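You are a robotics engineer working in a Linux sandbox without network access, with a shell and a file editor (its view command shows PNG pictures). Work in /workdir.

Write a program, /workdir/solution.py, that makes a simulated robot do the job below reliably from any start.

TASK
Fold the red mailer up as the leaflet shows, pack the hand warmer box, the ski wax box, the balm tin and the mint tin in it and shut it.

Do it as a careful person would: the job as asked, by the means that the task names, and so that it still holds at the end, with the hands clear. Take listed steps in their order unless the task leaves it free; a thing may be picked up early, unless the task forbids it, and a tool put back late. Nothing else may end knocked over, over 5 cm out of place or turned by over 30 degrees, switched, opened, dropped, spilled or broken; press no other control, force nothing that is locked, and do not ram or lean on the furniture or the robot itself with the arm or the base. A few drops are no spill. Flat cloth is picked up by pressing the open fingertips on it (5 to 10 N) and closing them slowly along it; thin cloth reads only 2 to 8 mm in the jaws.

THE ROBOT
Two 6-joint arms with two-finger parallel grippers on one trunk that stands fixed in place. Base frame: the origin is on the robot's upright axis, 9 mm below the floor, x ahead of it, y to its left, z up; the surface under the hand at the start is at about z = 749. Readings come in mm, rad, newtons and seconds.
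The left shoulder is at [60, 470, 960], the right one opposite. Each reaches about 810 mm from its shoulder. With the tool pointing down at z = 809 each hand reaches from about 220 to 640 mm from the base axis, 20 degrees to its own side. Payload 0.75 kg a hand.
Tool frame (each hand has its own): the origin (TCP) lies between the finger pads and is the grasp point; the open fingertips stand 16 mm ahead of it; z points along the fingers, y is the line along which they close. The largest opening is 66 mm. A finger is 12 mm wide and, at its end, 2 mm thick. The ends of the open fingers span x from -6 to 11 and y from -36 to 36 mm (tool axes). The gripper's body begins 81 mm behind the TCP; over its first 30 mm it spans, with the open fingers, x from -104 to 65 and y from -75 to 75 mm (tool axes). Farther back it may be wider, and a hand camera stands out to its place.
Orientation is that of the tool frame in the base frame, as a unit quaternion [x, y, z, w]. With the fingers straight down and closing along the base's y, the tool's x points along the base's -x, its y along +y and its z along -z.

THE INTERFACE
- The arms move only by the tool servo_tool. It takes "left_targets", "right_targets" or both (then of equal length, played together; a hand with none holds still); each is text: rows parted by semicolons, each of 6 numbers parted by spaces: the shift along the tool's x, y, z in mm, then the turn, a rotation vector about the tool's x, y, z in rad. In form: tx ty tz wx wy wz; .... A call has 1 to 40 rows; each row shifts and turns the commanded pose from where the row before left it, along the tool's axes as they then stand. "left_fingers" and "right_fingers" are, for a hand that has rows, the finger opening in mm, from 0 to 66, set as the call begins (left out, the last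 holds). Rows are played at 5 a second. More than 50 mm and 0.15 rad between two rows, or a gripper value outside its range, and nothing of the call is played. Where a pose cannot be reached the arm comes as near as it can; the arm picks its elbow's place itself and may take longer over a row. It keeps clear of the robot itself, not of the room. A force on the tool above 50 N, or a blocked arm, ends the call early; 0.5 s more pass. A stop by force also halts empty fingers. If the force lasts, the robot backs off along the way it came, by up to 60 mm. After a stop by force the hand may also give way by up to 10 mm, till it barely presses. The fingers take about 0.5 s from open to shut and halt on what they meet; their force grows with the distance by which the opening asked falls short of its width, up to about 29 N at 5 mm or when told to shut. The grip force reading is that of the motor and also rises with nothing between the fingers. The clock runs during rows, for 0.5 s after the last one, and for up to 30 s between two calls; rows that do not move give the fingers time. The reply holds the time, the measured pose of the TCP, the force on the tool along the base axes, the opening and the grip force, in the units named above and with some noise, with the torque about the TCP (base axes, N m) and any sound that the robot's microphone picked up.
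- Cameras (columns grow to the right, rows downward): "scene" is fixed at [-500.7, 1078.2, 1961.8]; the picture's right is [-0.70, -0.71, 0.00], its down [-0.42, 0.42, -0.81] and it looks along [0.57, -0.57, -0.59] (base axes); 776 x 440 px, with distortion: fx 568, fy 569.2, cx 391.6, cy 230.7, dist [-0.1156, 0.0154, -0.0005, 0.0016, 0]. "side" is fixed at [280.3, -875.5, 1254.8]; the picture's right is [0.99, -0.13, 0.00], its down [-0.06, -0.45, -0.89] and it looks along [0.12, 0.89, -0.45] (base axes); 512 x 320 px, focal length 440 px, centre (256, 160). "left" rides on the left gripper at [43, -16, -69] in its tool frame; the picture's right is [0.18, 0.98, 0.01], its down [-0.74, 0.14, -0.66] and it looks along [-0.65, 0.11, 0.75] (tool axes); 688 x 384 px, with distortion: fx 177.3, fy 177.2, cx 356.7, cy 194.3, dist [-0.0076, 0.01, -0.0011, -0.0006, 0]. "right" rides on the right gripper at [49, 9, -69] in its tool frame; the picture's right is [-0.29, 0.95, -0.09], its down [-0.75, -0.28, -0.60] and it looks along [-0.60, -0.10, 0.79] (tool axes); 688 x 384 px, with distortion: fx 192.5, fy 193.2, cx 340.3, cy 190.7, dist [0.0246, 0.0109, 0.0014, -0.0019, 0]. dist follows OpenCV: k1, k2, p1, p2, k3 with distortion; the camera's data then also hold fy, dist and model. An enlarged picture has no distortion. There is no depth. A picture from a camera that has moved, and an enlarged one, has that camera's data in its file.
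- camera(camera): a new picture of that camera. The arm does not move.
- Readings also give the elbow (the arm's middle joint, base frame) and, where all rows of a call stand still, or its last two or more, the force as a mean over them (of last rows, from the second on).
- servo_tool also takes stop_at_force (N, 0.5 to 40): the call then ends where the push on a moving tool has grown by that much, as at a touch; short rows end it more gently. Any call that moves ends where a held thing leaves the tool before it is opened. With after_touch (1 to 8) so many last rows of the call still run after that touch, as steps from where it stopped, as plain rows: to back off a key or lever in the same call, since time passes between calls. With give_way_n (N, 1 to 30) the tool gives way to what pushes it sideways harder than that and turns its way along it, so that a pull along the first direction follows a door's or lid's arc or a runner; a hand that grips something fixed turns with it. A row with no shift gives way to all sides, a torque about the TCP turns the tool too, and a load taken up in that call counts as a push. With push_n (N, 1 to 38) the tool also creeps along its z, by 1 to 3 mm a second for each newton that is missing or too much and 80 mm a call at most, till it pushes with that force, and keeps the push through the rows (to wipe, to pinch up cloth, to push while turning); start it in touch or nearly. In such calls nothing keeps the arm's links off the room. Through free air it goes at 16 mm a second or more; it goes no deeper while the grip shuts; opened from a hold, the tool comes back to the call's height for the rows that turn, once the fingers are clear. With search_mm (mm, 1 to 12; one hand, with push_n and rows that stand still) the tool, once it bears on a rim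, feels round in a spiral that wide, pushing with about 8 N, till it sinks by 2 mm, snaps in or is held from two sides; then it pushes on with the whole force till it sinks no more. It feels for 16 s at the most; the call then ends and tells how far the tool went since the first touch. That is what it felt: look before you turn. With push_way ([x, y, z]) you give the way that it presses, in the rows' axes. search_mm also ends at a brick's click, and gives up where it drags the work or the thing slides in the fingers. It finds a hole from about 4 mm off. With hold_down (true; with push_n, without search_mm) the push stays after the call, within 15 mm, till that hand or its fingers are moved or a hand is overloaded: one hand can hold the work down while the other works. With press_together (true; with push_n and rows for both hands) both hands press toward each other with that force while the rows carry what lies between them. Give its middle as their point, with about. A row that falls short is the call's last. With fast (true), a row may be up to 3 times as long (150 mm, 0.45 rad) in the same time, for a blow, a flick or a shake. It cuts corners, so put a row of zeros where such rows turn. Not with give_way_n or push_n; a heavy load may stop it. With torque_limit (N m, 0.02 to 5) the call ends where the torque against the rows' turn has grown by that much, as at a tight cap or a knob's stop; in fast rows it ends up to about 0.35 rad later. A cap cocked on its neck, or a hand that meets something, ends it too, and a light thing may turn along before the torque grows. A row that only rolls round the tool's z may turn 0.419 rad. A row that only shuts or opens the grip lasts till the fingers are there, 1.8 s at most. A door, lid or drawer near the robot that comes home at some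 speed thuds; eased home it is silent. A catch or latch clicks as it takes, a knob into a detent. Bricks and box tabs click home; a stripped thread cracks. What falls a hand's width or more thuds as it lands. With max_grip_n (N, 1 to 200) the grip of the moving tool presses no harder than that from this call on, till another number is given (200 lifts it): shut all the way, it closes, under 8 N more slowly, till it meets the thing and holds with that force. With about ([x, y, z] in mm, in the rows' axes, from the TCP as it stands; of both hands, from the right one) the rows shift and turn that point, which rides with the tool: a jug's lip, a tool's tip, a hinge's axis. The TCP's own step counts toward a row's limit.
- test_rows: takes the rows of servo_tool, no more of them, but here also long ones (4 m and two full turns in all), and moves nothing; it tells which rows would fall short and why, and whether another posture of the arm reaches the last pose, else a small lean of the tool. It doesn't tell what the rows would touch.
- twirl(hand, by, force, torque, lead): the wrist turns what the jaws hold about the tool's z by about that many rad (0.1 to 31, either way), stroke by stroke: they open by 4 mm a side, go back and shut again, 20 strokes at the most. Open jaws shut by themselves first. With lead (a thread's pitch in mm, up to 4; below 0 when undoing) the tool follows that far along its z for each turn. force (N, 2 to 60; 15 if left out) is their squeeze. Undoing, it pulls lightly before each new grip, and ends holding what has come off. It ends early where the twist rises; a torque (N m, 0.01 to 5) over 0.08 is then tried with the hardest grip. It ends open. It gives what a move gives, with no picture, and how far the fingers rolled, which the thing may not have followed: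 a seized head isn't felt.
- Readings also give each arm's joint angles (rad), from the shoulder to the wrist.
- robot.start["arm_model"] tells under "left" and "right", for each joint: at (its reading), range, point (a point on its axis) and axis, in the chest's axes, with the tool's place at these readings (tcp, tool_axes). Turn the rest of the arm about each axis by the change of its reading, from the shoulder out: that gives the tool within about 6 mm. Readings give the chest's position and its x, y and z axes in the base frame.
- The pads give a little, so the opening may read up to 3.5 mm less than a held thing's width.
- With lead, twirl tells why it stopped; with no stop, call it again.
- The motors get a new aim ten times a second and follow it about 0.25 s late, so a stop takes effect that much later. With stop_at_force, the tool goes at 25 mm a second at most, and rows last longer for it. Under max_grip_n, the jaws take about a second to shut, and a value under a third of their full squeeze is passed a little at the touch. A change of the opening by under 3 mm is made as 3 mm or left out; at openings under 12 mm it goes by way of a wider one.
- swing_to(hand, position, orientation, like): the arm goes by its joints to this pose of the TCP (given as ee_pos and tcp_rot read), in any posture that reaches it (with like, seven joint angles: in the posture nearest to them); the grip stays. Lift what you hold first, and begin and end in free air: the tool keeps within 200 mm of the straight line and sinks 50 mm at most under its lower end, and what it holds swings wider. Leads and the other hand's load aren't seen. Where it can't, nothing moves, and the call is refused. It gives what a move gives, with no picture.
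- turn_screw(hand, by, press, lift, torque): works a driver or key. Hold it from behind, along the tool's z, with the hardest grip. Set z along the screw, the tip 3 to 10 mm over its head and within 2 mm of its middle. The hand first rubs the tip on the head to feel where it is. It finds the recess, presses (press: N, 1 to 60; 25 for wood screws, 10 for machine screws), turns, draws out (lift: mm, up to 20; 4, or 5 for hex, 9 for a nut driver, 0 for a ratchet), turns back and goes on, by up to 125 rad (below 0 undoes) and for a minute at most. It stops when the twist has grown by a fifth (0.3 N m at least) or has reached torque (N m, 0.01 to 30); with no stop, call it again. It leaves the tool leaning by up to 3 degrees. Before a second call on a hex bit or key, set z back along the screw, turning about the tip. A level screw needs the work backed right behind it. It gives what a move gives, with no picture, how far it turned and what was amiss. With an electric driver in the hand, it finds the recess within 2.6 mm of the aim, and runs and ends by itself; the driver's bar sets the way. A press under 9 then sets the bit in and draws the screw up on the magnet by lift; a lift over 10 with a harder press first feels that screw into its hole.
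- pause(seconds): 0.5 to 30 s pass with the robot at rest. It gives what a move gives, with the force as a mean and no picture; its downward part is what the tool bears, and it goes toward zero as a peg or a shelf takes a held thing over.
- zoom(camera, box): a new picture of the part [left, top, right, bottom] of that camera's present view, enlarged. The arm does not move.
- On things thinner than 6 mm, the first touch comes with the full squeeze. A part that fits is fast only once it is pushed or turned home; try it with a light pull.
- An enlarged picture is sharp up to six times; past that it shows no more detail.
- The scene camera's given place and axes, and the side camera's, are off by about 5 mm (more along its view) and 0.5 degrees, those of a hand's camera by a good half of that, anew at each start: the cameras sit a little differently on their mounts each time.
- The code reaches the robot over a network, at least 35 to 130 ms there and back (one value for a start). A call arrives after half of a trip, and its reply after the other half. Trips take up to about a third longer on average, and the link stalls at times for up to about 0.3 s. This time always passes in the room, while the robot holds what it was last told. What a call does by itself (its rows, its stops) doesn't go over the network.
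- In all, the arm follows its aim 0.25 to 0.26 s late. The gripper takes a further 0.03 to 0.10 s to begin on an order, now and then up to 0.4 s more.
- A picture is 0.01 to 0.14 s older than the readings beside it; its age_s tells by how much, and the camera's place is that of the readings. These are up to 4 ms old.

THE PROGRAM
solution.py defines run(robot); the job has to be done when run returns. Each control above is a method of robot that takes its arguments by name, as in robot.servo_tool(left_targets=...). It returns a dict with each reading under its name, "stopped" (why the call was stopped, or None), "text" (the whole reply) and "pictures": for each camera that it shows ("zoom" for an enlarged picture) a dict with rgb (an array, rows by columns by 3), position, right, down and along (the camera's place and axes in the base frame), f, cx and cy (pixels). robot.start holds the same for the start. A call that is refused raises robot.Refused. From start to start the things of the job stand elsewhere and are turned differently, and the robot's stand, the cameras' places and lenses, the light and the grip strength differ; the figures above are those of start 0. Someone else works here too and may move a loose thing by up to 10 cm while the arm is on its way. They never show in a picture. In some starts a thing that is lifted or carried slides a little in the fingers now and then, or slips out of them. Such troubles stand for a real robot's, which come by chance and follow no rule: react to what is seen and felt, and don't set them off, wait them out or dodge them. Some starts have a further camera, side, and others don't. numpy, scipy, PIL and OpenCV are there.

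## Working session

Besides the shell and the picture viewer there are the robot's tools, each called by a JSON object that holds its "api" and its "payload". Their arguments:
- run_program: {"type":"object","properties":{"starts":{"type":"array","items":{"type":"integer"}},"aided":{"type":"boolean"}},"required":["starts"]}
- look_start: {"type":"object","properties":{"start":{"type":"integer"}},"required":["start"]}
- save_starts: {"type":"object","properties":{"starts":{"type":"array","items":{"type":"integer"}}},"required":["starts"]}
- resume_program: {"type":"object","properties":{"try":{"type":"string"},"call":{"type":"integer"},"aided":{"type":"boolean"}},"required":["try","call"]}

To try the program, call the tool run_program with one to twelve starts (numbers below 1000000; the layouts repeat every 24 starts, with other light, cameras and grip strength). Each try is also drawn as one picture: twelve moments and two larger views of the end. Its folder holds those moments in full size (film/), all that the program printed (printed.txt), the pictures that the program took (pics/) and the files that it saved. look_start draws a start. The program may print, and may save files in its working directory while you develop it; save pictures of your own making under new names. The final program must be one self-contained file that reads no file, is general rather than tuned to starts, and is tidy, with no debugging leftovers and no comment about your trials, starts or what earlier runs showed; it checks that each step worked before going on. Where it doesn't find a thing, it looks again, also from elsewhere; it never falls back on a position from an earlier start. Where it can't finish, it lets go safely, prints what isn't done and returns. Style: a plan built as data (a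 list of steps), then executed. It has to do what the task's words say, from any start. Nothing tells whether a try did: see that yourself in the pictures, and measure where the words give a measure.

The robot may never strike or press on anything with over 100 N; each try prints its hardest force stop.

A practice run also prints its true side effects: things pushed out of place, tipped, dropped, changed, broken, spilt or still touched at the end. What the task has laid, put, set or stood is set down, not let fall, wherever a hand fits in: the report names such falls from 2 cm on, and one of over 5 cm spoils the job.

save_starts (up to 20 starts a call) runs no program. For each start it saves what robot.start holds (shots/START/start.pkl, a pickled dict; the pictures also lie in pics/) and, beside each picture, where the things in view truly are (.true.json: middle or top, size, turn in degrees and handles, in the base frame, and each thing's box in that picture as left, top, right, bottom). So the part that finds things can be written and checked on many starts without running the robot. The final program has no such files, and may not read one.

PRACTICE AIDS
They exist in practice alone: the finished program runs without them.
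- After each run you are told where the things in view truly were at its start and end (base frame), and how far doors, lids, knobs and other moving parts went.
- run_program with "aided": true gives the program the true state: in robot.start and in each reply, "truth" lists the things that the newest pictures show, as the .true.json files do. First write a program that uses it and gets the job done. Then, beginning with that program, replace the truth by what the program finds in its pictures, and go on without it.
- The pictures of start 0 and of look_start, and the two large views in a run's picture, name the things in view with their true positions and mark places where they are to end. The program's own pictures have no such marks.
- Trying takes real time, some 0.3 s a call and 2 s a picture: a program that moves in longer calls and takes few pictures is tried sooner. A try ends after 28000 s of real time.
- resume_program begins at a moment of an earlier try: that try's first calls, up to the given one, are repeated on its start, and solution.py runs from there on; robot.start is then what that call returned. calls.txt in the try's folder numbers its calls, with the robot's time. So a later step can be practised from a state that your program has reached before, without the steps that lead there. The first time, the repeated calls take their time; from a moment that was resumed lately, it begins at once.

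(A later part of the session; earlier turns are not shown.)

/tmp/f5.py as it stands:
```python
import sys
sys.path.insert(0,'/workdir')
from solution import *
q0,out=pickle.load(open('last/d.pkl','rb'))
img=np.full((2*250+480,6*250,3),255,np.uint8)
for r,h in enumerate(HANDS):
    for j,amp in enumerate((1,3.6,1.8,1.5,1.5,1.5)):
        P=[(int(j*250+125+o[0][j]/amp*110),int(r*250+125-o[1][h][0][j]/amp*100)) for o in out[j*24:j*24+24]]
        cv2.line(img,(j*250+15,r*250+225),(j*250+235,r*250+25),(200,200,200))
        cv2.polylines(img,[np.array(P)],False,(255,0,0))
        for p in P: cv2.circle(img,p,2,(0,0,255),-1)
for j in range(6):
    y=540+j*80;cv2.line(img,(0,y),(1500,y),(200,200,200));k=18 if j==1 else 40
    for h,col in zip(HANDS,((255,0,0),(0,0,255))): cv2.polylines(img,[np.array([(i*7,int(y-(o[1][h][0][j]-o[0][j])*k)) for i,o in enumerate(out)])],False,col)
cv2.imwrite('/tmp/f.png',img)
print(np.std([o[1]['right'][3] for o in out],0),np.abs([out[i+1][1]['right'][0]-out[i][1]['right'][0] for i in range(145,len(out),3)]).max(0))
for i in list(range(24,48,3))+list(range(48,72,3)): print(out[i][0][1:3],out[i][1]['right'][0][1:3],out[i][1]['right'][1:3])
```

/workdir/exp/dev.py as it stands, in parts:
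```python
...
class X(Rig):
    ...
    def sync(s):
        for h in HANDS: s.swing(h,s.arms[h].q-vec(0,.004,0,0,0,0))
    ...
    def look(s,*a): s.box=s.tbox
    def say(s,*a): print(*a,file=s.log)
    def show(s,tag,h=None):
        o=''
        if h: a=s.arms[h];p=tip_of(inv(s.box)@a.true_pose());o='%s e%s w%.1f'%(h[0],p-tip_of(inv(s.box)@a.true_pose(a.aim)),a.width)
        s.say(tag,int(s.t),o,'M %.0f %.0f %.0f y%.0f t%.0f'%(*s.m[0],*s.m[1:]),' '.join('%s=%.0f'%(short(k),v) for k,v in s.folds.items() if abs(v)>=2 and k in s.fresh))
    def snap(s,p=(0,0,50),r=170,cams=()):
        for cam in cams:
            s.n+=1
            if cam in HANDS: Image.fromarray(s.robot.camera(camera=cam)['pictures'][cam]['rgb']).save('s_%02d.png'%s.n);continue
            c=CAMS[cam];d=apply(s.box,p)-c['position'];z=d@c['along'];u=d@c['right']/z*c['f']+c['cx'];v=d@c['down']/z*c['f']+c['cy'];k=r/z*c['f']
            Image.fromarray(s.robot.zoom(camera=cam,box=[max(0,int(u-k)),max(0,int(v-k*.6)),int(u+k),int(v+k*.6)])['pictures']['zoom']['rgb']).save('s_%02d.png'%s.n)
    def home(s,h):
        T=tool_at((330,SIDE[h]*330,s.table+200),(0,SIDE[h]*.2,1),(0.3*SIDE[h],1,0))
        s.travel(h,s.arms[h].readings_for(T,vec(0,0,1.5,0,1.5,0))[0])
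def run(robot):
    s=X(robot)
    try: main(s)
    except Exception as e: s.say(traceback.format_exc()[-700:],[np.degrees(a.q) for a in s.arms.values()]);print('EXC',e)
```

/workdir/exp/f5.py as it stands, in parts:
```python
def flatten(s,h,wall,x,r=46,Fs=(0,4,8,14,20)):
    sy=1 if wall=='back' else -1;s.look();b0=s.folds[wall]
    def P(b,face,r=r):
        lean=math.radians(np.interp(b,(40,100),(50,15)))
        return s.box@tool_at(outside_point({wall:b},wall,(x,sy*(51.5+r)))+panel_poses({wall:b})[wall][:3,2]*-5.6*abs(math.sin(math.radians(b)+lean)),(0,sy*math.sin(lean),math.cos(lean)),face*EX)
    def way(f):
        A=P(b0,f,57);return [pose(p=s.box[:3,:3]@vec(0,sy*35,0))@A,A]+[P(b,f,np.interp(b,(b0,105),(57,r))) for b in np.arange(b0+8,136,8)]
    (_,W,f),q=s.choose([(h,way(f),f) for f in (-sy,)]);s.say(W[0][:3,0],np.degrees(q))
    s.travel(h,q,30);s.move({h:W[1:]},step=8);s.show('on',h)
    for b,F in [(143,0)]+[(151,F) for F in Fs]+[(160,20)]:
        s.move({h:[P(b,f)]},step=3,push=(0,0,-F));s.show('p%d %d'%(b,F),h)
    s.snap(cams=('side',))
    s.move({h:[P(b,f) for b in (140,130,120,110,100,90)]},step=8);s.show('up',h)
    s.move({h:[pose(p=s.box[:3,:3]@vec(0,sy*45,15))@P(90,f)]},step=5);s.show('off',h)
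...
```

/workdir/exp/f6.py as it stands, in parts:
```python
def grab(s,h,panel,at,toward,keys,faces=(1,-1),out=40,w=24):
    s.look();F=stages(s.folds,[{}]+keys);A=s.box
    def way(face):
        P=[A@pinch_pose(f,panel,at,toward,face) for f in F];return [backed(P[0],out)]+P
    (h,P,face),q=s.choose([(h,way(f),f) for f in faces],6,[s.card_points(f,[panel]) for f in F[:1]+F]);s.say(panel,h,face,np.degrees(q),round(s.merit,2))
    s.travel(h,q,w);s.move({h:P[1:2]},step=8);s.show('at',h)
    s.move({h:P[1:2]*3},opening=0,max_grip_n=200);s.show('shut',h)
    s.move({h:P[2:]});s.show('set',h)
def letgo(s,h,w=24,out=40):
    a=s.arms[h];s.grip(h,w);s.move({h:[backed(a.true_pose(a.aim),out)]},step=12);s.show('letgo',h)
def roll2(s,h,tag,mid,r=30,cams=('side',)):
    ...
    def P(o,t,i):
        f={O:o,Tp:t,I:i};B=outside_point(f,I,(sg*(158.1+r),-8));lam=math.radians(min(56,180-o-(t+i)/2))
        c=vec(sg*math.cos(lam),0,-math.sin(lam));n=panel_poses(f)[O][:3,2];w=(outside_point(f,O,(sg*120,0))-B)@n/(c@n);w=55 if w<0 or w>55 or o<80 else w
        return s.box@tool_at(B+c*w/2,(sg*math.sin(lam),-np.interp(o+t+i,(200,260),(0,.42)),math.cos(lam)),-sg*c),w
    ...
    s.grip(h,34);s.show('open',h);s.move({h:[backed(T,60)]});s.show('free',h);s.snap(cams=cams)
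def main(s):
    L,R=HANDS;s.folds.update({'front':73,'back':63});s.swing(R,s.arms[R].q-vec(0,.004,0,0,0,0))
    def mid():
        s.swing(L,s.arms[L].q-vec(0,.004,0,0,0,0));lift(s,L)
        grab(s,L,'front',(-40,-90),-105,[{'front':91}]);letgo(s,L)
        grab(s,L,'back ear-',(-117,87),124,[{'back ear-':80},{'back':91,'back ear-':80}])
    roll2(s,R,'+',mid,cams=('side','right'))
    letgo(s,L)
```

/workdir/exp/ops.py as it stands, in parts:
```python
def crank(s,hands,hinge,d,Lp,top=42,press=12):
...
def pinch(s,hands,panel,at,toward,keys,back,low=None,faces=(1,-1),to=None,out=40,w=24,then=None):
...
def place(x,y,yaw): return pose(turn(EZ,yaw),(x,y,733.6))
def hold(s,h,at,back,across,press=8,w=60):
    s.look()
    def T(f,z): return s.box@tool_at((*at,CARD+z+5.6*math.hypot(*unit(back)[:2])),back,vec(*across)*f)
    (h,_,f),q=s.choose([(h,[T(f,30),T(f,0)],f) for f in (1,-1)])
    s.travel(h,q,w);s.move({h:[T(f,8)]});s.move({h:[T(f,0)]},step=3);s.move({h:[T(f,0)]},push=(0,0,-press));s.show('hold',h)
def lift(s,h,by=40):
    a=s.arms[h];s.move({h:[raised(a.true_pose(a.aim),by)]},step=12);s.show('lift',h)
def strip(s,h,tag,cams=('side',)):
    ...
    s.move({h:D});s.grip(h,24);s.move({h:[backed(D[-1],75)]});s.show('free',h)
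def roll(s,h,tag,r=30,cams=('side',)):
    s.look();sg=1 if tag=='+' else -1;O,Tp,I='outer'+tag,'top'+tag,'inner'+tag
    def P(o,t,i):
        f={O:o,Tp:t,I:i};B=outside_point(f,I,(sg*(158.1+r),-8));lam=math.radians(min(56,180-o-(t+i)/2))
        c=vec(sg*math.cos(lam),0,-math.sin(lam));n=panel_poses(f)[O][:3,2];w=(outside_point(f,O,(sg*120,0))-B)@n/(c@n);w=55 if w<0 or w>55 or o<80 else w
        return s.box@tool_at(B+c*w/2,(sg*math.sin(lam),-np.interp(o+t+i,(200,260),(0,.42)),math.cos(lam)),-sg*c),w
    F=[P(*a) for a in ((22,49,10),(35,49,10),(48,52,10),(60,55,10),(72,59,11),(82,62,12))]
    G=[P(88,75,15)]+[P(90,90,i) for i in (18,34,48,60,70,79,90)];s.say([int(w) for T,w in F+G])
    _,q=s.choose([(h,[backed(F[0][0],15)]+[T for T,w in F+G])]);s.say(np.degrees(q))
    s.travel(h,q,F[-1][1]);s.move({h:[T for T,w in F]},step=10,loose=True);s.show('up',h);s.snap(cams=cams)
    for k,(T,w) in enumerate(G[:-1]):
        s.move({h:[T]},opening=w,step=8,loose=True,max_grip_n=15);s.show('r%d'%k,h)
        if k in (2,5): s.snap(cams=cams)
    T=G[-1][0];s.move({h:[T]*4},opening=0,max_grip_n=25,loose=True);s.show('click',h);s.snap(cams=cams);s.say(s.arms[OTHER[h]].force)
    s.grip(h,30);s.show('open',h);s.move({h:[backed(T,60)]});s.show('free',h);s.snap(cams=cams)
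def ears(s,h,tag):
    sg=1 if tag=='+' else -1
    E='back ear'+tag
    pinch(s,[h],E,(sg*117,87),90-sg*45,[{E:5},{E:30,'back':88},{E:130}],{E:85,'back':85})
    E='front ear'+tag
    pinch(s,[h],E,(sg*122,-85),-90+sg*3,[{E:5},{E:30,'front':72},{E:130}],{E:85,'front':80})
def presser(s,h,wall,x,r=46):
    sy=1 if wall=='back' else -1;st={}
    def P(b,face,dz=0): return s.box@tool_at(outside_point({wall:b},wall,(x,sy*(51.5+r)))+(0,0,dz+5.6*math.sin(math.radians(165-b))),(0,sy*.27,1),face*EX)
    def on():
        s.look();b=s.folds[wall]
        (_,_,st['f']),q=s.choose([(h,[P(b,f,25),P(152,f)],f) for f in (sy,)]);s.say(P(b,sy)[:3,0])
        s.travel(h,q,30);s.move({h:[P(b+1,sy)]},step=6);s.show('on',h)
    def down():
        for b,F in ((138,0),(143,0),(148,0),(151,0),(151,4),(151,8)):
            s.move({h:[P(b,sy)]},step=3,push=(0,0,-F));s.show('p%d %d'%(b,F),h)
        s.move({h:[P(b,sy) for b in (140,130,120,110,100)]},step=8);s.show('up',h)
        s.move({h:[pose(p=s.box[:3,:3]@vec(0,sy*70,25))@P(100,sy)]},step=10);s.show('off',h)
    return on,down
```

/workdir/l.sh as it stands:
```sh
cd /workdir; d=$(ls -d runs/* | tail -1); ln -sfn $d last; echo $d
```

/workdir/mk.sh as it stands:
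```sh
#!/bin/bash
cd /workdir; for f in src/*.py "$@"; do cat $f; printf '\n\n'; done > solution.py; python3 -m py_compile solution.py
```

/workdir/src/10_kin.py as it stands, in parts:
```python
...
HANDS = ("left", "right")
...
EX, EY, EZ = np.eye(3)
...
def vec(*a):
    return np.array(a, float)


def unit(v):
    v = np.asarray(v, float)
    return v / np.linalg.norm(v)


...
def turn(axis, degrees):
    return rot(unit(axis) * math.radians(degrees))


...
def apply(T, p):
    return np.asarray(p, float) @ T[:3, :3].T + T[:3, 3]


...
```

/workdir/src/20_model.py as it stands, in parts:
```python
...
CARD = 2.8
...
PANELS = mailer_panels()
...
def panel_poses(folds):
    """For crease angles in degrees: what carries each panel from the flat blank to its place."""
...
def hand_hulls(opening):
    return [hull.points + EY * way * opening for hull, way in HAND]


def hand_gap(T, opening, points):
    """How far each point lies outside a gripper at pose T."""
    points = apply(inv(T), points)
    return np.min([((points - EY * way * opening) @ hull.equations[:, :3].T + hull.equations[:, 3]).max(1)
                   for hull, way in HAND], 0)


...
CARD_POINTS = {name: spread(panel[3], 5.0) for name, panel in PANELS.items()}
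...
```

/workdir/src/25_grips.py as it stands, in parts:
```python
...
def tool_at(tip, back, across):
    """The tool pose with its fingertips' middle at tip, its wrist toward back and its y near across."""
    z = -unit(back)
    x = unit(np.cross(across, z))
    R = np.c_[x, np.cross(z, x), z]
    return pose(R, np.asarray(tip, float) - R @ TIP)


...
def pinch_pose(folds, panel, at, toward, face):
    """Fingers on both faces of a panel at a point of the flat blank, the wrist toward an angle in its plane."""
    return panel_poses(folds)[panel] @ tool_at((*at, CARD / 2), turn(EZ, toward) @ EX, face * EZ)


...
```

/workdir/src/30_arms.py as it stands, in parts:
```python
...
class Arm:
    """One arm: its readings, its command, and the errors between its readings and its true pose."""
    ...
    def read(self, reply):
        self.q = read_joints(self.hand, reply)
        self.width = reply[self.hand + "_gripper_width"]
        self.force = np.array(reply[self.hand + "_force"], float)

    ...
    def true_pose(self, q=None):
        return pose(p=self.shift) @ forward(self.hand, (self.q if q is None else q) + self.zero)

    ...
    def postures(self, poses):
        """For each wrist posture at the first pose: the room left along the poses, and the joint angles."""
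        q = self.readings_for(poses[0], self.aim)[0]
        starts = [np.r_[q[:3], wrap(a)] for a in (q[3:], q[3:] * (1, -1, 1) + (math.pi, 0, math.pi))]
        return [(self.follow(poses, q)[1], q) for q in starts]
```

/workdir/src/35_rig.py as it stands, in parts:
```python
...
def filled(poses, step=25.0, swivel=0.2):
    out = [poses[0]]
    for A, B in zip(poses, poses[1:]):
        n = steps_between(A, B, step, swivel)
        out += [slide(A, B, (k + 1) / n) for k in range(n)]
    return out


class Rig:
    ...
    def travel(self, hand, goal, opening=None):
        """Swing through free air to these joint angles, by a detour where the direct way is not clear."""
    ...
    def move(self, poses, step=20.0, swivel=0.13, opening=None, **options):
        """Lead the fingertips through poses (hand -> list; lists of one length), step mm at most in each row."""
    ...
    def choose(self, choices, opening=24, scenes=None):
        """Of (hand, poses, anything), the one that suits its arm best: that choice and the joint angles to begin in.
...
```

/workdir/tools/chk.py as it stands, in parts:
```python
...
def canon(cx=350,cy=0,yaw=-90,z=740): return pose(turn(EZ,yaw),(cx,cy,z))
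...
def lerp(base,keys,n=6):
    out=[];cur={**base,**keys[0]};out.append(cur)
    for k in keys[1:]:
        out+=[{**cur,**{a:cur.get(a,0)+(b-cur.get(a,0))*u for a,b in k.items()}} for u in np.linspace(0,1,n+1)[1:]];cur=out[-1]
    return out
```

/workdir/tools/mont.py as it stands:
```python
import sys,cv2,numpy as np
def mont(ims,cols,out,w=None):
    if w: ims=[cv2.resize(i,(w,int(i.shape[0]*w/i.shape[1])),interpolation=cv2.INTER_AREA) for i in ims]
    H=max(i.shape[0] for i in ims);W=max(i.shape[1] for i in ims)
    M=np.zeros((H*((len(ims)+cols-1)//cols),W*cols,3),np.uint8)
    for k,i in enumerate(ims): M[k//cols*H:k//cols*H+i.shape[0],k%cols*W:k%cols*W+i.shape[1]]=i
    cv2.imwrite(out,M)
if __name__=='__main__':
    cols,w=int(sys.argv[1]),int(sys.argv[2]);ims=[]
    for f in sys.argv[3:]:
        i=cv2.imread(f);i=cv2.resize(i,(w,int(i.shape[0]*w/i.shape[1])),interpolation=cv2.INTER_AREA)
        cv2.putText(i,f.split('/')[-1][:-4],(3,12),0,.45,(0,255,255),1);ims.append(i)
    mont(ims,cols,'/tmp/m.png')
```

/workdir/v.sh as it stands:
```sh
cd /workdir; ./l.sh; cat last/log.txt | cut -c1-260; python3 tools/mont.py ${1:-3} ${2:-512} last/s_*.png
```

```bash
cd /workdir && ./v.sh 2 600
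```

```text
runs/039_start14
[55, 55, 55, 55, 55, 53, 53, 45, 38, 31, 25, 20, 15, 9]
[ 16.3  32.7 126.6  89.6  53.2 -63.8]
up 615 r e[ 1.3  0.4 -0.5] w53.4 M 354 -18 735 y-88 t0 F=72 B=63 o+=78 t+=64 i+=16 fe+=85 be+=83 i-=16 fe-=67 be-=67
lift 617 l e[-0.5 -0.  -0.3] w49.9 M 357 9 735 y-91 t0 F=71 B=63 o+=56 t+=71 i+=17 fe+=75 be+=70 i-=16 fe-=77 be-=67
front left 1 [-65.8  22.8 111.4  23.5  27.    7.3] 0.97
at 623 l e[-1.7 -0.3 -0.4] w23.7 M 362 49 735 y-93 t0 F=72 B=63 o+=37 t+=50 i+=13 fe+=70 be+=68 fe-=67
shut 625 l e[0.1 0.5 0.4] w2.3 M 359 49 735 y-91 t0 F=70 B=63 o+=38 t+=50 i+=13 fe+=70 be+=68 fe-=67
set 627 l e[-0.1  1.8  1.3] w2.3 M 360 50 735 y-91 t0 F=89 B=62 o+=37 t+=49 i+=13 fe+=84 be+=68 fe-=67 be-=67
letgo 630 l e[-1.   0.3 -1.5] w24.4 M 360 51 735 y-91 t0 F=78 B=62 o+=37 t+=49 i+=13 fe+=70 be+=68 fe-=67 be-=67
back ear- left -1 [-37.8  25.7 100.7 -11.7  44.1 -10.4] 0.61
at 635 l e[-1.1 -0.2 -1.5] w24.4 M 360 51 735 y-91 t0 F=79 B=61 o+=37 t+=49 i+=13 fe+=70 be+=68 fe-=67 be-=67
shut 636 l e[-1.1 -0.2 -1.5] w1.8 M 361 51 735 y-91 t0 F=80 B=63 o+=37 t+=48 i+=13 fe+=70 be+=67 fe-=67 be-=67
set 638 l e[-0.   1.3  1. ] w1.8 M 363 51 736 y-90 t1 o+=37 t+=48 i+=13 fe+=70 be+=84 fe-=67 be-=79
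r0 639 r e[1.1 0.7 0.4] w53.1 M 363 51 736 y-90 t1 o+=46 t+=51 i+=13 fe+=72 be+=86 fe-=67 be-=79
r1 641 r e[1.1 1.9 1.4] w46.0 M 356 55 735 y-94 t1 o+=49 t+=51 i+=13 fe+=73 be+=86 fe-=67 be-=83
r2 642 r e[1.2 2.6 2.8] w38.2 M 357 56 735 y-94 t0 F=72 B=90 o+=44 t+=52 i+=13 fe+=70 be+=86 fe-=67 be-=83
r3 644 r e[ 0.9  1.  -1.2] w31.1 M 357 56 735 y-94 t0 F=72 B=91 o+=39 t+=49 i+=13 fe+=70 be+=85 fe-=67 be-=83
r4 645 r e[-0.   0.1  0.3] w26.9 M 357 56 735 y-94 t0 F=72 B=91 o+=37 t+=48 i+=13 fe+=70 be+=85 fe-=67 be-=83
r5 646 r e[ 0.   0.1 -0.3] w20.0 M 357 56 735 y-94 t0 F=72 B=91 o+=37 t+=48 i+=13 fe+=70 be+=85 fe-=67 be-=83
r6 647 r e[ 1.1 -0.4 -1.2] w15.0 M 357 56 735 y-94 t0 F=72 B=91 o+=36 t+=48 i+=13 fe+=70 be+=85 fe-=67 be-=83
click 649 r e[ 0.5 -0.  -0.5] w0.0 M 357 56 735 y-94 t0 F=72 B=91 o+=36 t+=48 i+=13 fe+=70 be+=85 fe-=67 be-=83
[ 0.8 -0.1  2. ]
open 651 r e[ 0.9 -0.  -0.5] w34.0 M 356 56 735 y-94 t0 F=74 B=89 o+=40 t+=57 i+=15 fe+=70 be+=86 fe-=67 be-=83
free 652 r e[-0.8  0.6 -0.6] w34.0 M 356 56 735 y-94 t0 F=74 B=89 o+=37 t+=48 i+=13 fe+=70 fe-=67 be-=84
letgo 656 l e[ 1.1 -0.2 -0.1] w23.7 M 354 52 735 y-93 t0 F=74 B=69 o+=36 t+=48 i+=13 fe+=70 be+=68 fe-=67 be-=67
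```

```bash
cd /workdir; python3 - <<'E'
s=open('exp/f6.py').read();a=s.index('def main');t=open('exp/f5.py').read()
o=open('exp/ops.py').read();o=o[:o.index('def roll(')]+o[o.index('def ears('):o.index('def presser')]
open('exp/ops.py','w').write(o+t[:t.index('def main')]+s[:a])
E
cat > exp/f7.py <<'E'
def main(s):
    L,R=HANDS;s.sync();s.folds.update({'front':86,'back':41})
    E='back ear+'
    pinch(s,[R],E,(117,87),45,[{E:10,'back':58},{E:0,'back':80},{'back':140}],{'back':80},low=(117,87),to=place(370,-10,-90))
    s.home(R)
    crank(s,[L],(-158.1,25),(1,0),55.1)
    s.home(L)
    hold(s,R,(130,0),(.4,0,1),(0,1,0),w=50)
    ears(s,L,'-');lift(s,R)
    hold(s,L,(-130,0),(-.4,0,1),(0,1,0),w=50)
    ears(s,R,'+')
    strip(s,R,'+',cams=());lift(s,L)
    E='back ear-'
    grab(s,L,E,(-117,87),124,[{E:80,'back':70}])
    def mid():
        s.move({L:[s.box@pinch_pose({E:80,'back':b},E,(-117,87),124,s.face) for b in (77,84,90)]});s.show('set',L)
    roll2(s,R,'+',mid,cams=('side','right'))
    letgo(s,L)
E
sed -i "s/    s.travel(h,q,w);s.move({h:P\[1:2\]},step=8);s.show('at',h)/    s.face=face;s.travel(h,q,w);s.move({h:P[1:2]},step=8);s.show('at',h)/" exp/ops.py; ./mk.sh exp/dev.py exp/ops.py exp/f7.py
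```

```text
(no output)
```

{"api": "resume_program", "payload": {"try": "036_start14", "call": 175, "aided": true}}

```text
start 14: the program ran to its end; ended at 519 s after 27 calls; force stops 0; side effects: post box right side is still touched; picture: runs/040_start14/film.png
truly, at the start (base frame, mm): red mailer middle [357.0, 6.0, 735.0], turned -93.0 degrees; hand warmer box middle [453.0, -316.0, 741.0], turned -24.0 degrees; red mailer inside top [361.0, 6.0, 736.0], turned -93.0 degrees; ski wax box middle [340.0, -300.0, 742.0], turned 87.0 degrees; balm tin middle [326.0, 293.0, 742.0], turned -116.0 degrees; mint tin middle [445.0, 304.0, 742.0], turned -64.0 degrees; red mailer left wall top middle [364.0, 161.0, 735.0], turned to -0.0 degrees (shut 90.0, open 0.0); red mailer left outer wall middle [363.0, 128.0, 735.0], turned to -0.0 degrees (shut 90.0, open 0.0); red mailer left inner wall middle [366.0, 192.0, 735.0], turned to -0.0 degrees (shut 90.0, open 0.0); red mailer left back ear middle [441.0, 115.0, 735.0], turned to 0.0 degrees (shut 90.0, open 0.0); red mailer left front ear middle [283.0, 122.0, 735.0], turned to -0.0 degrees (shut 90.0, open 0.0); red mailer left lid wing middle [521.0, 102.0, 735.0], turned to 0.0 degrees (shut 90.0, open 0.0); red mailer back wall middle [438.0, 2.0, 735.0], turned to -0.0 degrees (shut 90.0, open 0.0); red mailer front wall middle [277.0, 10.0, 735.0], turned to 0.0 degrees (shut 90.0, open 0.0); red mailer lid middle [516.0, -1.0, 735.0], turned to -0.0 degrees (shut 90.0, open 0.0); red mailer right front ear middle [273.0, -103.0, 735.0], turned to -0.0 degrees (shut 90.0, open 0.0)
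truly, at the end (base frame, mm): red mailer middle [369.0, -18.0, 735.0], turned -88.0 degrees; hand warmer box middle [453.0, -316.0, 741.0], turned -24.0 degrees; red mailer inside top [373.0, -17.0, 736.0], turned -88.0 degrees; ski wax box middle [340.0, -300.0, 742.0], turned 87.0 degrees; balm tin middle [326.0, 293.0, 742.0], turned -116.0 degrees; mint tin middle [445.0, 304.0, 742.0], turned -64.0 degrees; red mailer right outer wall middle [373.0, -140.0, 735.0], turned to -0.0 degrees (shut 90.0, open 0.0); red mailer right wall top middle [374.0, -172.0, 735.0], turned to 0.0 degrees (shut 90.0, open 0.0); red mailer right inner wall middle [376.0, -203.0, 739.0], turned to 9.1 degrees (shut 90.0, open 0.0); red mailer right front ear middle [317.0, -132.0, 762.0], turned to -6.5 degrees (shut 90.0, open 0.0); red mailer right back ear middle [433.0, -128.0, 761.0], turned to 7.8 degrees (shut 90.0, open 0.0); red mailer right lid wing middle [467.0, -117.0, 834.0], turned to 0.2 degrees (shut 90.0, open 0.0); red mailer front wall middle [315.0, -20.0, 763.0], turned to 85.5 degrees (shut 90.0, open 0.0); red mailer back wall middle [432.0, -15.0, 761.0], turned to 66.0 degrees (shut 90.0, open 0.0); red mailer lid middle [464.0, -14.0, 834.0], turned to 0.6 degrees (shut 90.0, open 0.0); red mailer tuck flap middle [493.0, -13.0, 903.0], turned to -0.0 degrees (shut 90.0, open 0.0)
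truly, parts that move: red mailer left wall top turns from 90 (shut) to 0 (open) degrees: -0 at the start, -0.3 to 1.1 on the way, -0.3 at the end; red mailer left outer wall turns from 90 (shut) to 0 (open) degrees: -0 at the start, -0.1 to 0.3 on the way, 0 at the end; red mailer left inner wall turns from 90 (shut) to 0 (open) degrees: -0 at the start, -0 to 43.6 on the way, 16.8 at the end; red mailer left back ear turns from 90 (shut) to 0 (open) degrees: 0 at the start, -0.5 to 0.8 on the way, -0.5 at the end; red mailer left front ear turns from 90 (shut) to 0 (open) degrees: -0 at the start, -19.8 to -0 on the way, -6.5 at the end; red mailer left lid wing turns from 90 (shut) to 0 (open) degrees: 0 at the start, 0 to 0.4 on the way, 0.4 at the end; red mailer back wall turns from 90 (shut) to 0 (open) degrees: -0 at the start, -0 to 135.9 on the way, 66 at the end; red mailer front wall turns from 90 (shut) to 0 (open) degrees: 0 at the start, 0 to 146.9 on the way, 85.5 at the end
EXC no posture of the arm has room for this
```

```bash
cd /workdir && ./v.sh 2 600 | grep -v "^at\|^shut"
```

```text
runs/040_start14
back ear+ right 1 [  19.5   30.1  118.3 -101.8  -47.    88.5] 0.41
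fold 478 r e[-2.1  0.5  4. ] w2.1 M 371 -9 736 y-90 t2 F=86 B=136 i+=9 fe+=-6
free 486 r e[-0.9 -0.3 -1.6] w23.7 M 365 -12 735 y-88 t0 F=86 B=67 i+=9 fe+=-6 be+=8
top 506 l e[ 0.3 -0.6 -1. ] w52.9 M 369 -14 735 y-88 t0 F=86 B=66 i-=44 fe-=-6
up 509 l e[ 0.2 -0.7  1. ] w65.8 M 369 -17 735 y-88 t0 F=86 B=66 i-=17 fe-=-6
hold 519 r e[-1.2  0.9  0.6] w49.7 M 369 -18 735 y-88 t0 F=86 B=66 i+=9 fe+=-6 be+=8
':88},{E:130}],{E:85,'back':85})
    ~~~~~^^^^^^^^^^^^^^^^^^^^^^^^^^^^^^^^^^^^^^^^^^^^^^^^^^^^^^^^^^^^^^^^^^^^^^^^^^^^^^^^
  File "solution.py", line 607, in pinch
    (h,P,face),q=s.choose([(h,way(f),f) for h in hands for f in faces],6,None if to is not None else [s.card_points(f,[panel]) for f in [s.folds]*2+F+G+G[-1:]]);s.say(panel,h,face,np.degrees(q),round(s.merit,2))
                 ~~~~~~~~^^^^^^^^^^^^^^^^^^^^^^^^^^^^^^^^^^^^^^^^^^^^^^^^^^^^^^^^^^^^^^^^^^^^^^^^^^^^^^^^^^^^^^^^^^^^^^^^^^^^^^^^^^^^^^^^^^^^^^^^^^^^^^^^^^^^^^^
  File "solution.py", line 522, in choose
    raise Trouble("no posture of the arm has room for this")
<run_path>.Trouble: no posture of the arm has room for this
 [array([-19. ,  -8.3, 122. , -13.2,  63.9,   3. ]), array([ 37.5,  33.9, 107.7,  37.1,  30.9, -84.6])][ WARN:0@0.010] global loadsave.cpp:275 findDecoder imread_('last/s_*.png'): can't open/read file: check file path/integrity
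Traceback (most recent call last):
  File "/workdir/tools/mont.py", line 11, in <module>
    i=cv2.imread(f);i=cv2.resize(i,(w,int(i.shape[0]*w/i.shape[1])),interpolation=cv2.INTER_AREA)
                                          ^^^^^^^
AttributeError: 'NoneType' object has no attribute 'shape'
```

```bash
cd /workdir && python3 - <<'E'
o=open('exp/ops.py').read()
a=o.index('def hold(');b=o.index('def lift(')
o=o[:a]+'''def hold(s,h,at,back,across,press=8,w=60,to=None):
    s.look();B=s.box if to is None else to
    def T(f,z,M=s.box): return M@tool_at((*at,CARD+z+5.6*math.hypot(*unit(back)[:2])),back,vec(*across)*f)
    (h,_,f),q=s.choose([(h,[T(f,30),T(f,0),T(f,0,B)],f) for f in (1,-1)])
    s.travel(h,q,w);s.move({h:[T(f,8)]});s.move({h:[T(f,0)]},step=3)
    if to is not None: s.move({h:[T(f,0)]},push=(0,0,-5));s.move({h:[T(f,0,B)]},step=8,push=(0,0,-5))
    s.move({h:[T(f,0,B)]},push=(0,0,-press));s.show('hold',h)
'''+o[b:]
open('exp/ops.py','w').write(o)
s=open('exp/f7.py').read();a=s.index("    E='back ear+'");b=s.index("    hold(s,R")
s=s[:a]+"    lift(s,R)\n"+s[b:]
s=s.replace("hold(s,R,(130,0),(.4,0,1),(0,1,0),w=50)","hold(s,R,(130,0),(.4,0,1),(0,1,0),w=50,to=place(355,20,-90))").replace("hold(s,L,(-130,0),(-.4,0,1),(0,1,0),w=50)","hold(s,L,(-130,0),(-.4,0,1),(0,1,0),w=50,to=place(360,-15,-90))").replace("'back':41","'back':66")
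open('exp/f7.py','w').write(s)
E
sed -i 's/python3 tools\/mont.py \(.*\)$/ls last\/s_* >\/dev\/null 2>\&1 \&\& python3 tools\/mont.py \1/' v.sh; sed -i 's/traceback.format_exc()\[-700:\]/[(f.name,f.lineno) for f in traceback.extract_tb(e.__traceback__)],repr(e)/' exp/dev.py; ./mk.sh exp/dev.py exp/ops.py exp/f7.py; tail -1 last/calls.txt
```

```text
202 519.1 s servo_tool
```

{"api": "resume_program", "payload": {"try": "040_start14", "call": 202, "aided": true}}

```text
start 14: the program ran to its end; ended at 531 s after 9 calls; force stops 0; side effects: post box right side is still touched; picture: runs/041_start14/film.png
truly, at the start (base frame, mm): red mailer middle [357.0, 6.0, 735.0], turned -93.0 degrees; hand warmer box middle [453.0, -316.0, 741.0], turned -24.0 degrees; red mailer inside top [361.0, 6.0, 736.0], turned -93.0 degrees; ski wax box middle [340.0, -300.0, 742.0], turned 87.0 degrees; balm tin middle [326.0, 293.0, 742.0], turned -116.0 degrees; mint tin middle [445.0, 304.0, 742.0], turned -64.0 degrees; red mailer left wall top middle [364.0, 161.0, 735.0], turned to -0.0 degrees (shut 90.0, open 0.0); red mailer left outer wall middle [363.0, 128.0, 735.0], turned to -0.0 degrees (shut 90.0, open 0.0); red mailer left inner wall middle [366.0, 192.0, 735.0], turned to -0.0 degrees (shut 90.0, open 0.0); red mailer left back ear middle [441.0, 115.0, 735.0], turned to 0.0 degrees (shut 90.0, open 0.0); red mailer left front ear middle [283.0, 122.0, 735.0], turned to -0.0 degrees (shut 90.0, open 0.0); red mailer left lid wing middle [521.0, 102.0, 735.0], turned to 0.0 degrees (shut 90.0, open 0.0); red mailer back wall middle [438.0, 2.0, 735.0], turned to -0.0 degrees (shut 90.0, open 0.0); red mailer front wall middle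 [277.0, 10.0, 735.0], turned to 0.0 degrees (shut 90.0, open 0.0); red mailer lid middle [516.0, -1.0, 735.0], turned to -0.0 degrees (shut 90.0, open 0.0); red mailer right front ear middle [273.0, -103.0, 735.0], turned to -0.0 degrees (shut 90.0, open 0.0)
truly, at the end (base frame, mm): red mailer middle [359.0, 20.0, 735.0], turned -90.0 degrees; hand warmer box middle [453.0, -316.0, 741.0], turned -24.0 degrees; red mailer inside top [363.0, 20.0, 736.0], turned -90.0 degrees; ski wax box middle [340.0, -300.0, 742.0], turned 87.0 degrees; balm tin middle [326.0, 293.0, 742.0], turned -116.0 degrees; mint tin middle [445.0, 304.0, 742.0], turned -64.0 degrees; red mailer right outer wall middle [358.0, -102.0, 735.0], turned to -0.0 degrees (shut 90.0, open 0.0); red mailer right wall top middle [358.0, -135.0, 735.0], turned to 0.1 degrees (shut 90.0, open 0.0); red mailer right inner wall middle [358.0, -166.0, 739.0], turned to 9.1 degrees (shut 90.0, open 0.0); red mailer right front ear middle [302.0, -92.0, 762.0], turned to -6.5 degrees (shut 90.0, open 0.0); red mailer right back ear middle [419.0, -93.0, 761.0], turned to 7.8 degrees (shut 90.0, open 0.0); red mailer right lid wing middle [457.0, -84.0, 832.0], turned to -0.1 degrees (shut 90.0, open 0.0); red mailer front wall middle [305.0, 21.0, 763.0], turned to 85.5 degrees (shut 90.0, open 0.0); red mailer back wall middle [424.0, 20.0, 761.0], turned to 63.9 degrees (shut 90.0, open 0.0); red mailer lid middle [458.0, 19.0, 832.0], turned to 0.6 degrees (shut 90.0, open 0.0); red mailer tuck flap middle [490.0, 19.0, 900.0], turned to -0.0 degrees (shut 90.0, open 0.0)
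truly, parts that move: red mailer left wall top turns from 90 (shut) to 0 (open) degrees: -0 at the start, -0.2 to 1.4 on the way, -0.2 at the end; red mailer left outer wall turns from 90 (shut) to 0 (open) degrees: -0 at the start, -0.1 to 0.3 on the way, 0 at the end; red mailer left inner wall turns from 90 (shut) to 0 (open) degrees: -0 at the start, -0 to 42.8 on the way, 17.1 at the end; red mailer left back ear turns from 90 (shut) to 0 (open) degrees: 0 at the start, -0.5 to 0 on the way, -0.5 at the end; red mailer left front ear turns from 90 (shut) to 0 (open) degrees: -0 at the start, -6.6 to -0 on the way, -6.5 at the end; red mailer left lid wing turns from 90 (shut) to 0 (open) degrees: 0 at the start, 0 to 0.4 on the way, 0.4 at the end; red mailer back wall turns from 90 (shut) to 0 (open) degrees: -0 at the start, -0 to 135.9 on the way, 63.9 at the end; red mailer front wall turns from 90 (shut) to 0 (open) degrees: 0 at the start, 0 to 86 on the way, 85.5 at the end
EXC no posture of the arm has room for this
```

```bash
cd /workdir && ./v.sh 2 600 | grep -v "^at\|^shut"
```

```text
runs/041_start14
lift 523 r e[ 0.1 -0.3 -0.5] w49.9 M 372 -17 735 y-87 t0 F=86 B=65 i+=9 fe+=-6 be+=8
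hold 530 r e[0.9 3.  0.5] w49.7 M 359 20 735 y-90 t0 F=86 B=64 i+=9 fe+=-6 be+=8
[('run', 575), ('main', 687), ('ears', 639), ('pinch', 607), ('choose', 522)] Trouble('no posture of the arm has room for this') [array([-19.2,  -8.8, 122.1, -13.1,  63.8,   2.6]), array([ 43.1,  34.8, 105.8,  34.8,  28.7, -75.1])]
```

```bash
cd /workdir && cat > tools/des.py <<'E'
exec(open('/workdir/tools/chk.py').read())
def arm(h): return Arm(h,{h+'_joint angles':[0,0,0,1.5,0,1.5,0],h+'_gripper_width':0,h+'_force':[0,0,0]})
AR={h:arm(h) for h in HANDS}
def gap(path):
    "path: (T,w,folds,skip)"
    g=(1e9,'')
    for k,(T,w,f,skip) in enumerate(path):
        H=hand_hulls(w);g=min(g,(round(apply(T,np.vstack([H[0][4:],H[1][4:]]+H[2:]))[:,2].min()),'table@%d'%k));P=panel_poses(f)
        for n in PANELS:
            if n not in skip: g=min(g,(round(hand_gap(T,w,apply(P[n],CARD_POINTS[n])).min()-1.4),n+'@%d'%k))
    return g
def room(h,M,path):
    Ts=[M@p[0] for p in path];r,q=max(AR[h].postures(filled(Ts)),key=lambda a:a[0])
    pl=min(np.maximum(B[:,0]-175,B[:,2]-845).min() for B in [apply(T,np.vstack(hand_hulls(30))) for T in Ts])
    return min(r,pl)
def table(h,path,xs=(320,350,380,410,440),ys=(-60,0,60),yaws=(-105,-90,-75)):
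    return ' | '.join('yaw%d: '%a+' / '.join(' '.join('%d'%max(-9,room(h,canon(x,y,a),path)) for x in xs) for y in ys) for a in yaws)
def pp(base,panel,at,toward,keys,face): return [(pinch_pose(f,panel,at,toward,face),4,f,[panel]) for f in lerp(base,keys,5)]
E
python3 - <<'E'
exec(open('tools/des.py').read())
E='back ear-'
for ps in (45,55,62):
  for b in (75,88):
    for f in (1,-1):
        p=pp({'front':86,'back':65},E,(-120,85),180-ps,[{E:0},{E:30,'back':b},{E:130}],f);print(ps,b,f,gap(p),table('left',p,yaws=(-90,)))
E='front ear-'
for ps in (70,80,90):
  for b in (75,86):
    for f in (1,-1):
        p=pp({'front':86,'back':65,'back ear-':68},E,(-124,-85),-180+ps,[{E:0},{E:30,'front':b},{E:140}],f);print(ps,b,f,gap(p),table('left',p,yaws=(-90,)))
E
```

```text
45 75 1 (3, 'lid@10') yaw-90: -2 -9 -9 -9 -9 / -2 0 -9 -9 -9 / -9 -3 -3 -9 -9
45 75 -1 (8, 'tuck@10') yaw-90: -1 -8 -9 -9 -9 / -3 0 3 4 -6 / 0 -4 -2 1 5
45 88 1 (3, 'lid@10') yaw-90: -9 -9 -9 -9 -9 / -9 -9 -9 -9 -9 / -9 -9 -9 -9 -9
45 88 -1 (-10, 'front@10') yaw-90: 3 0 -9 -9 -9 / 15 12 9 5 1 / 22 18 15 11 8
55 75 1 (-6, 'lid@10') yaw-90: -9 -9 -9 -9 -9 / -9 -9 -9 -9 -9 / -9 -9 -9 -9 -9
55 75 -1 (-6, 'tuck@10') yaw-90: 3 -7 -9 -9 -9 / 13 15 11 6 -7 / 10 13 17 18 13
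55 88 1 (-6, 'lid@10') yaw-90: -9 -9 -9 -9 -9 / -6 -1 0 -9 -9 / -9 -9 -4 -2 -9
55 88 -1 (-6, 'tuck@10') yaw-90: 0 3 0 -9 -9 / -4 -1 0 3 6 / 1 -2 -4 -1 2
62 75 1 (-11, 'lid@10') yaw-90: -9 -9 -9 -9 -9 / -9 -9 -9 -9 -9 / -9 -9 -9 -9 -9
62 75 -1 (-13, 'tuck@10') yaw-90: 6 -4 -9 -9 -9 / 20 17 12 6 -6 / 23 26 22 17 11
62 88 1 (-11, 'lid@10') yaw-90: -9 -9 -9 -9 -9 / -9 -9 -9 -9 -9 / -9 -9 -9 -9 -9
62 88 -1 (-13, 'tuck@10') yaw-90: 12 8 3 -7 -9 / 7 11 14 12 5 / 2 4 8 11 11
70 75 1 (5, 'front@10') yaw-90: 10 12 7 0 -9 / 10 12 9 6 3 / 10 10 7 4 1
70 75 -1 (6, 'front@10') yaw-90: 10 10 5 -6 -9 / 10 19 20 16 12 / 10 17 21 24 23
70 86 1 (5, 'front@10') yaw-90: 8 3 -6 -9 -9 / 5 3 0 -1 -4 / 2 0 -2 -4 -7
70 86 -1 (-13, 'lid@8') yaw-90: 7 0 -8 -9 -9 / 10 18 13 8 0 / 10 17 21 20 16
80 75 1 (3, 'front@10') yaw-90: 9 16 12 9 6 / 9 15 12 8 5 / 9 14 10 7 3
80 75 -1 (4, 'front@10') yaw-90: 10 20 17 13 8 / 10 29 27 25 21 / 10 23 25 28 30
80 86 1 (3, 'front@10') yaw-90: 9 7 4 1 -5 / 7 4 1 -1 -3 / 4 1 -1 -4 -7
80 86 -1 (4, 'front@10') yaw-90: 10 14 10 4 -6 / 10 26 22 19 14 / 10 26 29 28 24
90 75 1 (-1, 'front@10') yaw-90: 4 20 17 13 10 / 4 20 17 13 9 / 4 20 16 11 7
90 75 -1 (1, 'front@10') yaw-90: 6 20 24 21 18 / 6 24 27 31 28 / 6 27 32 35 35
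90 86 1 (-1, 'front@10') yaw-90: 12 9 6 3 0 / 10 6 3 0 -1 / 6 2 0 -1 -1
90 86 -1 (1, 'front@10') yaw-90: 15 20 20 16 12 / 15 24 27 26 23 / 15 28 32 34 31
```

```bash
cd /workdir && python3 - <<'E'
exec(open('tools/des.py').read())
def sweep(base,wall,sg,lean,az0,az1,u,v,face,top=145,roll=0):
    sy=1 if wall=='back' else -1;E=wall+' ear'+('+' if sg>0 else '-');out=[]
    for e in np.linspace(-25,top,12):
        f={**base,E:e};az=math.radians(np.interp(e,(30,top),(az0,az1)));l=math.radians(lean)
        d=vec(sg*math.cos(az),-sy*math.sin(az),0);b=d*math.sin(l)+EZ*math.cos(l)
        p=apply(panel_poses(f)[E],(sg*(90+u),sy*(51.5+v),-4))
        out.append((tool_at(p,b,turn(b,roll*sg*sy)@np.cross(EZ,d)*face),0,{**f,E:max(e,0)},[E] if e<60 else []))
    return out
for wall,base in (('back',{'front':86,'back':65}),('front',{'front':86,'back':65,'back ear-':80})):
  for lean in (35,45):
    for az in ((0,45),(15,60),(30,30)):
      for f in (1,-1):
        p=sweep(base,wall,-1,lean,*az,35,22,f);print(wall,lean,az,f,gap(p),table('left',p,yaws=(-90,)))
E
```

```text
back 35 (0, 45) 1 (-8, 'wing-@0') yaw-90: -9 -9 -9 -9 -9 / -3 -9 -9 -9 -1 / -9 -9 -4 -1 3
back 35 (0, 45) -1 (-3, 'back ear-@6') yaw-90: 1 4 8 12 14 / -3 -1 1 5 9 / 0 -3 -4 0 4
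back 35 (15, 60) 1 (-5, 'wing-@0') yaw-90: -9 -9 -9 -9 -9 / -2 -4 -9 -9 -9 / -9 -9 -4 -3 -9
back 35 (15, 60) -1 (-5, 'back ear-@6') yaw-90: 0 2 5 9 13 / -3 -3 -1 2 6 / 1 -1 -4 -2 1
back 35 (30, 30) 1 (-4, 'back ear-@6') yaw-90: 0 3 7 11 16 / 0 3 6 10 14 / 5 6 8 11 15
back 35 (30, 30) -1 (-5, 'back ear-@6') yaw-90: 0 4 8 12 17 / 0 3 7 10 15 / 4 6 8 12 15
back 45 (0, 45) 1 (-1, 'back ear-@6') yaw-90: -9 -9 -9 -9 -2 / -9 -9 -9 -9 0 / -9 -7 -1 8 8
back 45 (0, 45) -1 (-4, 'front ear-@11') yaw-90: 6 3 0 -3 -2 / 13 10 6 3 0 / 20 16 13 10 7
back 45 (15, 60) 1 (-2, 'back ear-@6') yaw-90: -9 -9 -9 -9 -3 / -9 -9 -9 -9 -9 / -9 -9 -9 -9 -9
back 45 (15, 60) -1 (-6, 'front ear-@11') yaw-90: 9 6 3 0 -4 / 16 13 9 5 1 / 22 19 15 11 7
back 45 (30, 30) 1 (-2, 'back ear-@6') yaw-90: 5 4 3 5 7 / 14 12 11 11 12 / 22 20 19 18 18
back 45 (30, 30) -1 (-2, 'back ear-@6') yaw-90: 4 3 3 5 7 / 13 11 10 10 11 / 21 19 18 17 17
front 35 (0, 45) 1 (-3, 'back ear-@10') yaw-90: -2 18 16 11 5 / -2 22 23 19 15 / -2 26 28 25 21
front 35 (0, 45) -1 (-1, 'front ear-@10') yaw-90: -2 18 16 12 6 / -2 21 23 20 15 / -2 26 28 25 21
front 35 (15, 60) 1 (-15, 'wing-@11') yaw-90: 9 14 9 2 -9 / 9 22 18 13 7 / 9 27 24 20 15
front 35 (15, 60) -1 (-8, 'wing-@11') yaw-90: 8 14 9 3 -9 / 8 22 18 14 8 / 8 28 24 20 16
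front 35 (30, 30) 1 (-2, 'front ear-@6') yaw-90: 26 25 22 18 14 / 26 31 28 25 21 / 26 36 33 29 26
front 35 (30, 30) -1 (-3, 'front ear-@6') yaw-90: 24 25 22 18 14 / 24 31 28 25 21 / 24 36 33 30 26
front 45 (0, 45) 1 (-9, 'back ear-@11') yaw-90: -2 17 13 8 2 / -2 23 19 15 11 / -2 27 24 21 16
front 45 (0, 45) -1 (-7, 'back ear-@10') yaw-90: -2 17 13 9 2 / -2 23 20 16 11 / -2 27 25 21 17
front 45 (15, 60) 1 (-11, 'back ear-@9') yaw-90: 13 9 4 -5 -9 / 13 17 13 8 0 / 13 23 19 14 9
front 45 (15, 60) -1 (-11, 'wing-@11') yaw-90: 12 10 4 -3 -9 / 12 18 14 8 1 / 12 23 20 15 10
front 45 (30, 30) 1 (-3, 'wing-@9') yaw-90: 26 23 20 16 12 / 31 28 25 22 18 / 33 32 29 26 22
front 45 (30, 30) -1 (-2, 'front ear-@6') yaw-90: 26 23 20 16 12 / 31 29 26 22 18 / 31 33 30 26 23
```

```bash
cd /workdir && python3 - <<'E'
o=open('exp/ops.py').read()
a=o.index('def ears(');b=o.index('def flatten(')
o=o[:a]+'''def ears(s,h,tag,lean=48,u=35,v=20):
    sg=1 if tag=='+' else -1;s.look();l=math.radians(lean)
    def P(p,f): return s.box@tool_at(p,(sg*math.sin(l),0,math.cos(l)),f*EY)
    def way(wall,f):
        sy=1 if wall=='back' else -1;E=wall+' ear'+tag
        def at(e,u): return apply(panel_poses({wall:s.folds[wall],E:e})[E],(sg*(90+u),sy*(51.5+v),-2))
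        return [P(p,f) for p in [at(-22,70),at(-35,u+5)]+[at(e,u) for e in range(0,151,15)]],[P(p,f) for p in [at(110,u),at(80,u+3),(sg*155,0,25)]]
    (_,_,f),q=s.choose([(h,sum(way('back',f)+way('front',f),[]),f) for f in (1,-1) if P((0,0,0),f)[2,0]<0]);s.say(s.merit)
    s.travel(h,q,0)
    for wall in ('back','front'):
        A,B=way(wall,f);s.move({h:A},step=10);s.show('in',h);s.snap(cams=(h,));s.move({h:B},step=10);s.show('out',h)
'''+o[b:]
open('exp/ops.py','w').write(o)
s=open('exp/f7.py').read();a=s.index("    lift(s,R)\n");b=s.index("    ears(s,L")
open('exp/f7.py','w').write((s[:a]+s[b:]).replace("s.sync()","s.sync();s.move({R:[s.arms[R].true_pose()]},push=(0,0,-8))"))
E
./mk.sh exp/dev.py exp/ops.py exp/f7.py; tail -1 last/calls.txt; python3 tools/fake.py 359 20 -90; cut -c1-100 /tmp/fk/log.txt | tail -4
```

```text
211 530.7 s servo_tool
ok
[0. 0. 0.]
open 87 r e[-4.5  2.3  4.8] w34.0 M 359 20 735 y-90 t0 
free 88 r e[-4.8  1.4 19.7] w34.0 M 359 20 735 y-90 t0 
letgo 89 l e[ 4.6  2.1 17.5] w24.0 M 359 20 735 y-90 t0 
```

{"api": "resume_program", "payload": {"try": "041_start14", "call": 211, "aided": true}}

```text
start 14: the program ran to its end; ended at 662 s after 74 calls; force stops 0; side effects: none; picture: runs/042_start14/film.png
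truly, at the start (base frame, mm): red mailer middle [357.0, 6.0, 735.0], turned -93.0 degrees; hand warmer box middle [453.0, -316.0, 741.0], turned -24.0 degrees; red mailer inside top [361.0, 6.0, 736.0], turned -93.0 degrees; ski wax box middle [340.0, -300.0, 742.0], turned 87.0 degrees; balm tin middle [326.0, 293.0, 742.0], turned -116.0 degrees; mint tin middle [445.0, 304.0, 742.0], turned -64.0 degrees; red mailer left wall top middle [364.0, 161.0, 735.0], turned to -0.0 degrees (shut 90.0, open 0.0); red mailer left outer wall middle [363.0, 128.0, 735.0], turned to -0.0 degrees (shut 90.0, open 0.0); red mailer left inner wall middle [366.0, 192.0, 735.0], turned to -0.0 degrees (shut 90.0, open 0.0); red mailer left back ear middle [441.0, 115.0, 735.0], turned to 0.0 degrees (shut 90.0, open 0.0); red mailer left front ear middle [283.0, 122.0, 735.0], turned to -0.0 degrees (shut 90.0, open 0.0); red mailer left lid wing middle [521.0, 102.0, 735.0], turned to 0.0 degrees (shut 90.0, open 0.0); red mailer back wall middle [438.0, 2.0, 735.0], turned to -0.0 degrees (shut 90.0, open 0.0); red mailer front wall middle [277.0, 10.0, 735.0], turned to 0.0 degrees (shut 90.0, open 0.0); red mailer lid middle [516.0, -1.0, 735.0], turned to -0.0 degrees (shut 90.0, open 0.0); red mailer right front ear middle [273.0, -103.0, 735.0], turned to -0.0 degrees (shut 90.0, open 0.0)
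truly, at the end (base frame, mm): red mailer middle [373.0, -40.0, 735.0], turned -75.0 degrees; hand warmer box middle [453.0, -316.0, 741.0], turned -24.0 degrees; red mailer inside top [377.0, -39.0, 736.0], turned -75.0 degrees; ski wax box middle [317.0, -284.0, 742.0], turned 82.0 degrees; balm tin middle [326.0, 293.0, 742.0], turned -116.0 degrees; mint tin middle [445.0, 304.0, 742.0], turned -64.0 degrees; red mailer left back ear middle [390.0, 74.0, 766.0], turned to 46.4 degrees (shut 90.0, open 0.0); red mailer right inner wall middle [401.0, -140.0, 796.0], turned to 59.8 degrees (shut 90.0, open 0.0); red mailer right front ear middle [365.0, -140.0, 765.0], turned to 79.4 degrees (shut 90.0, open 0.0); red mailer left lid wing middle [436.0, 84.0, 834.0], turned to 0.4 degrees (shut 90.0, open 0.0); red mailer left outer wall middle [340.0, 78.0, 735.0], turned to 0.2 degrees (shut 90.0, open 0.0); red mailer right wall top middle [408.0, -165.0, 783.0], turned to 48.2 degrees (shut 90.0, open 0.0); red mailer left front ear middle [287.0, 53.0, 762.0], turned to -6.4 degrees (shut 90.0, open 0.0); red mailer left wall top middle [332.0, 109.0, 735.0], turned to 0.4 degrees (shut 90.0, open 0.0); red mailer right outer wall middle [403.0, -148.0, 757.0], turned to 50.0 degrees (shut 90.0, open 0.0); red mailer front wall middle [319.0, -55.0, 763.0], turned to 81.1 degrees (shut 90.0, open 0.0)
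truly, parts that move: red mailer left wall top turns from 90 (shut) to 0 (open) degrees: -0 at the start, -1.3 to 0.4 on the way, 0.4 at the end; red mailer left outer wall turns from 90 (shut) to 0 (open) degrees: -0 at the start, -0.9 to 5 on the way, 0.2 at the end; red mailer left inner wall turns from 90 (shut) to 0 (open) degrees: -0 at the start, -0 to 17.1 on the way, 13.5 at the end; red mailer left back ear turns from 90 (shut) to 0 (open) degrees: 0 at the start, -0.5 to 82.7 on the way, 46.4 at the end; red mailer left front ear turns from 90 (shut) to 0 (open) degrees: -0 at the start, -6.5 to -0 on the way, -6.4 at the end; red mailer left lid wing turns from 90 (shut) to 0 (open) degrees: 0 at the start, 0 to 0.4 on the way, 0.4 at the end; red mailer back wall turns from 90 (shut) to 0 (open) degrees: -0 at the start, -0 to 69.9 on the way, 69.9 at the end; red mailer front wall turns from 90 (shut) to 0 (open) degrees: 0 at the start, 0 to 85.5 on the way, 81.1 at the end
```

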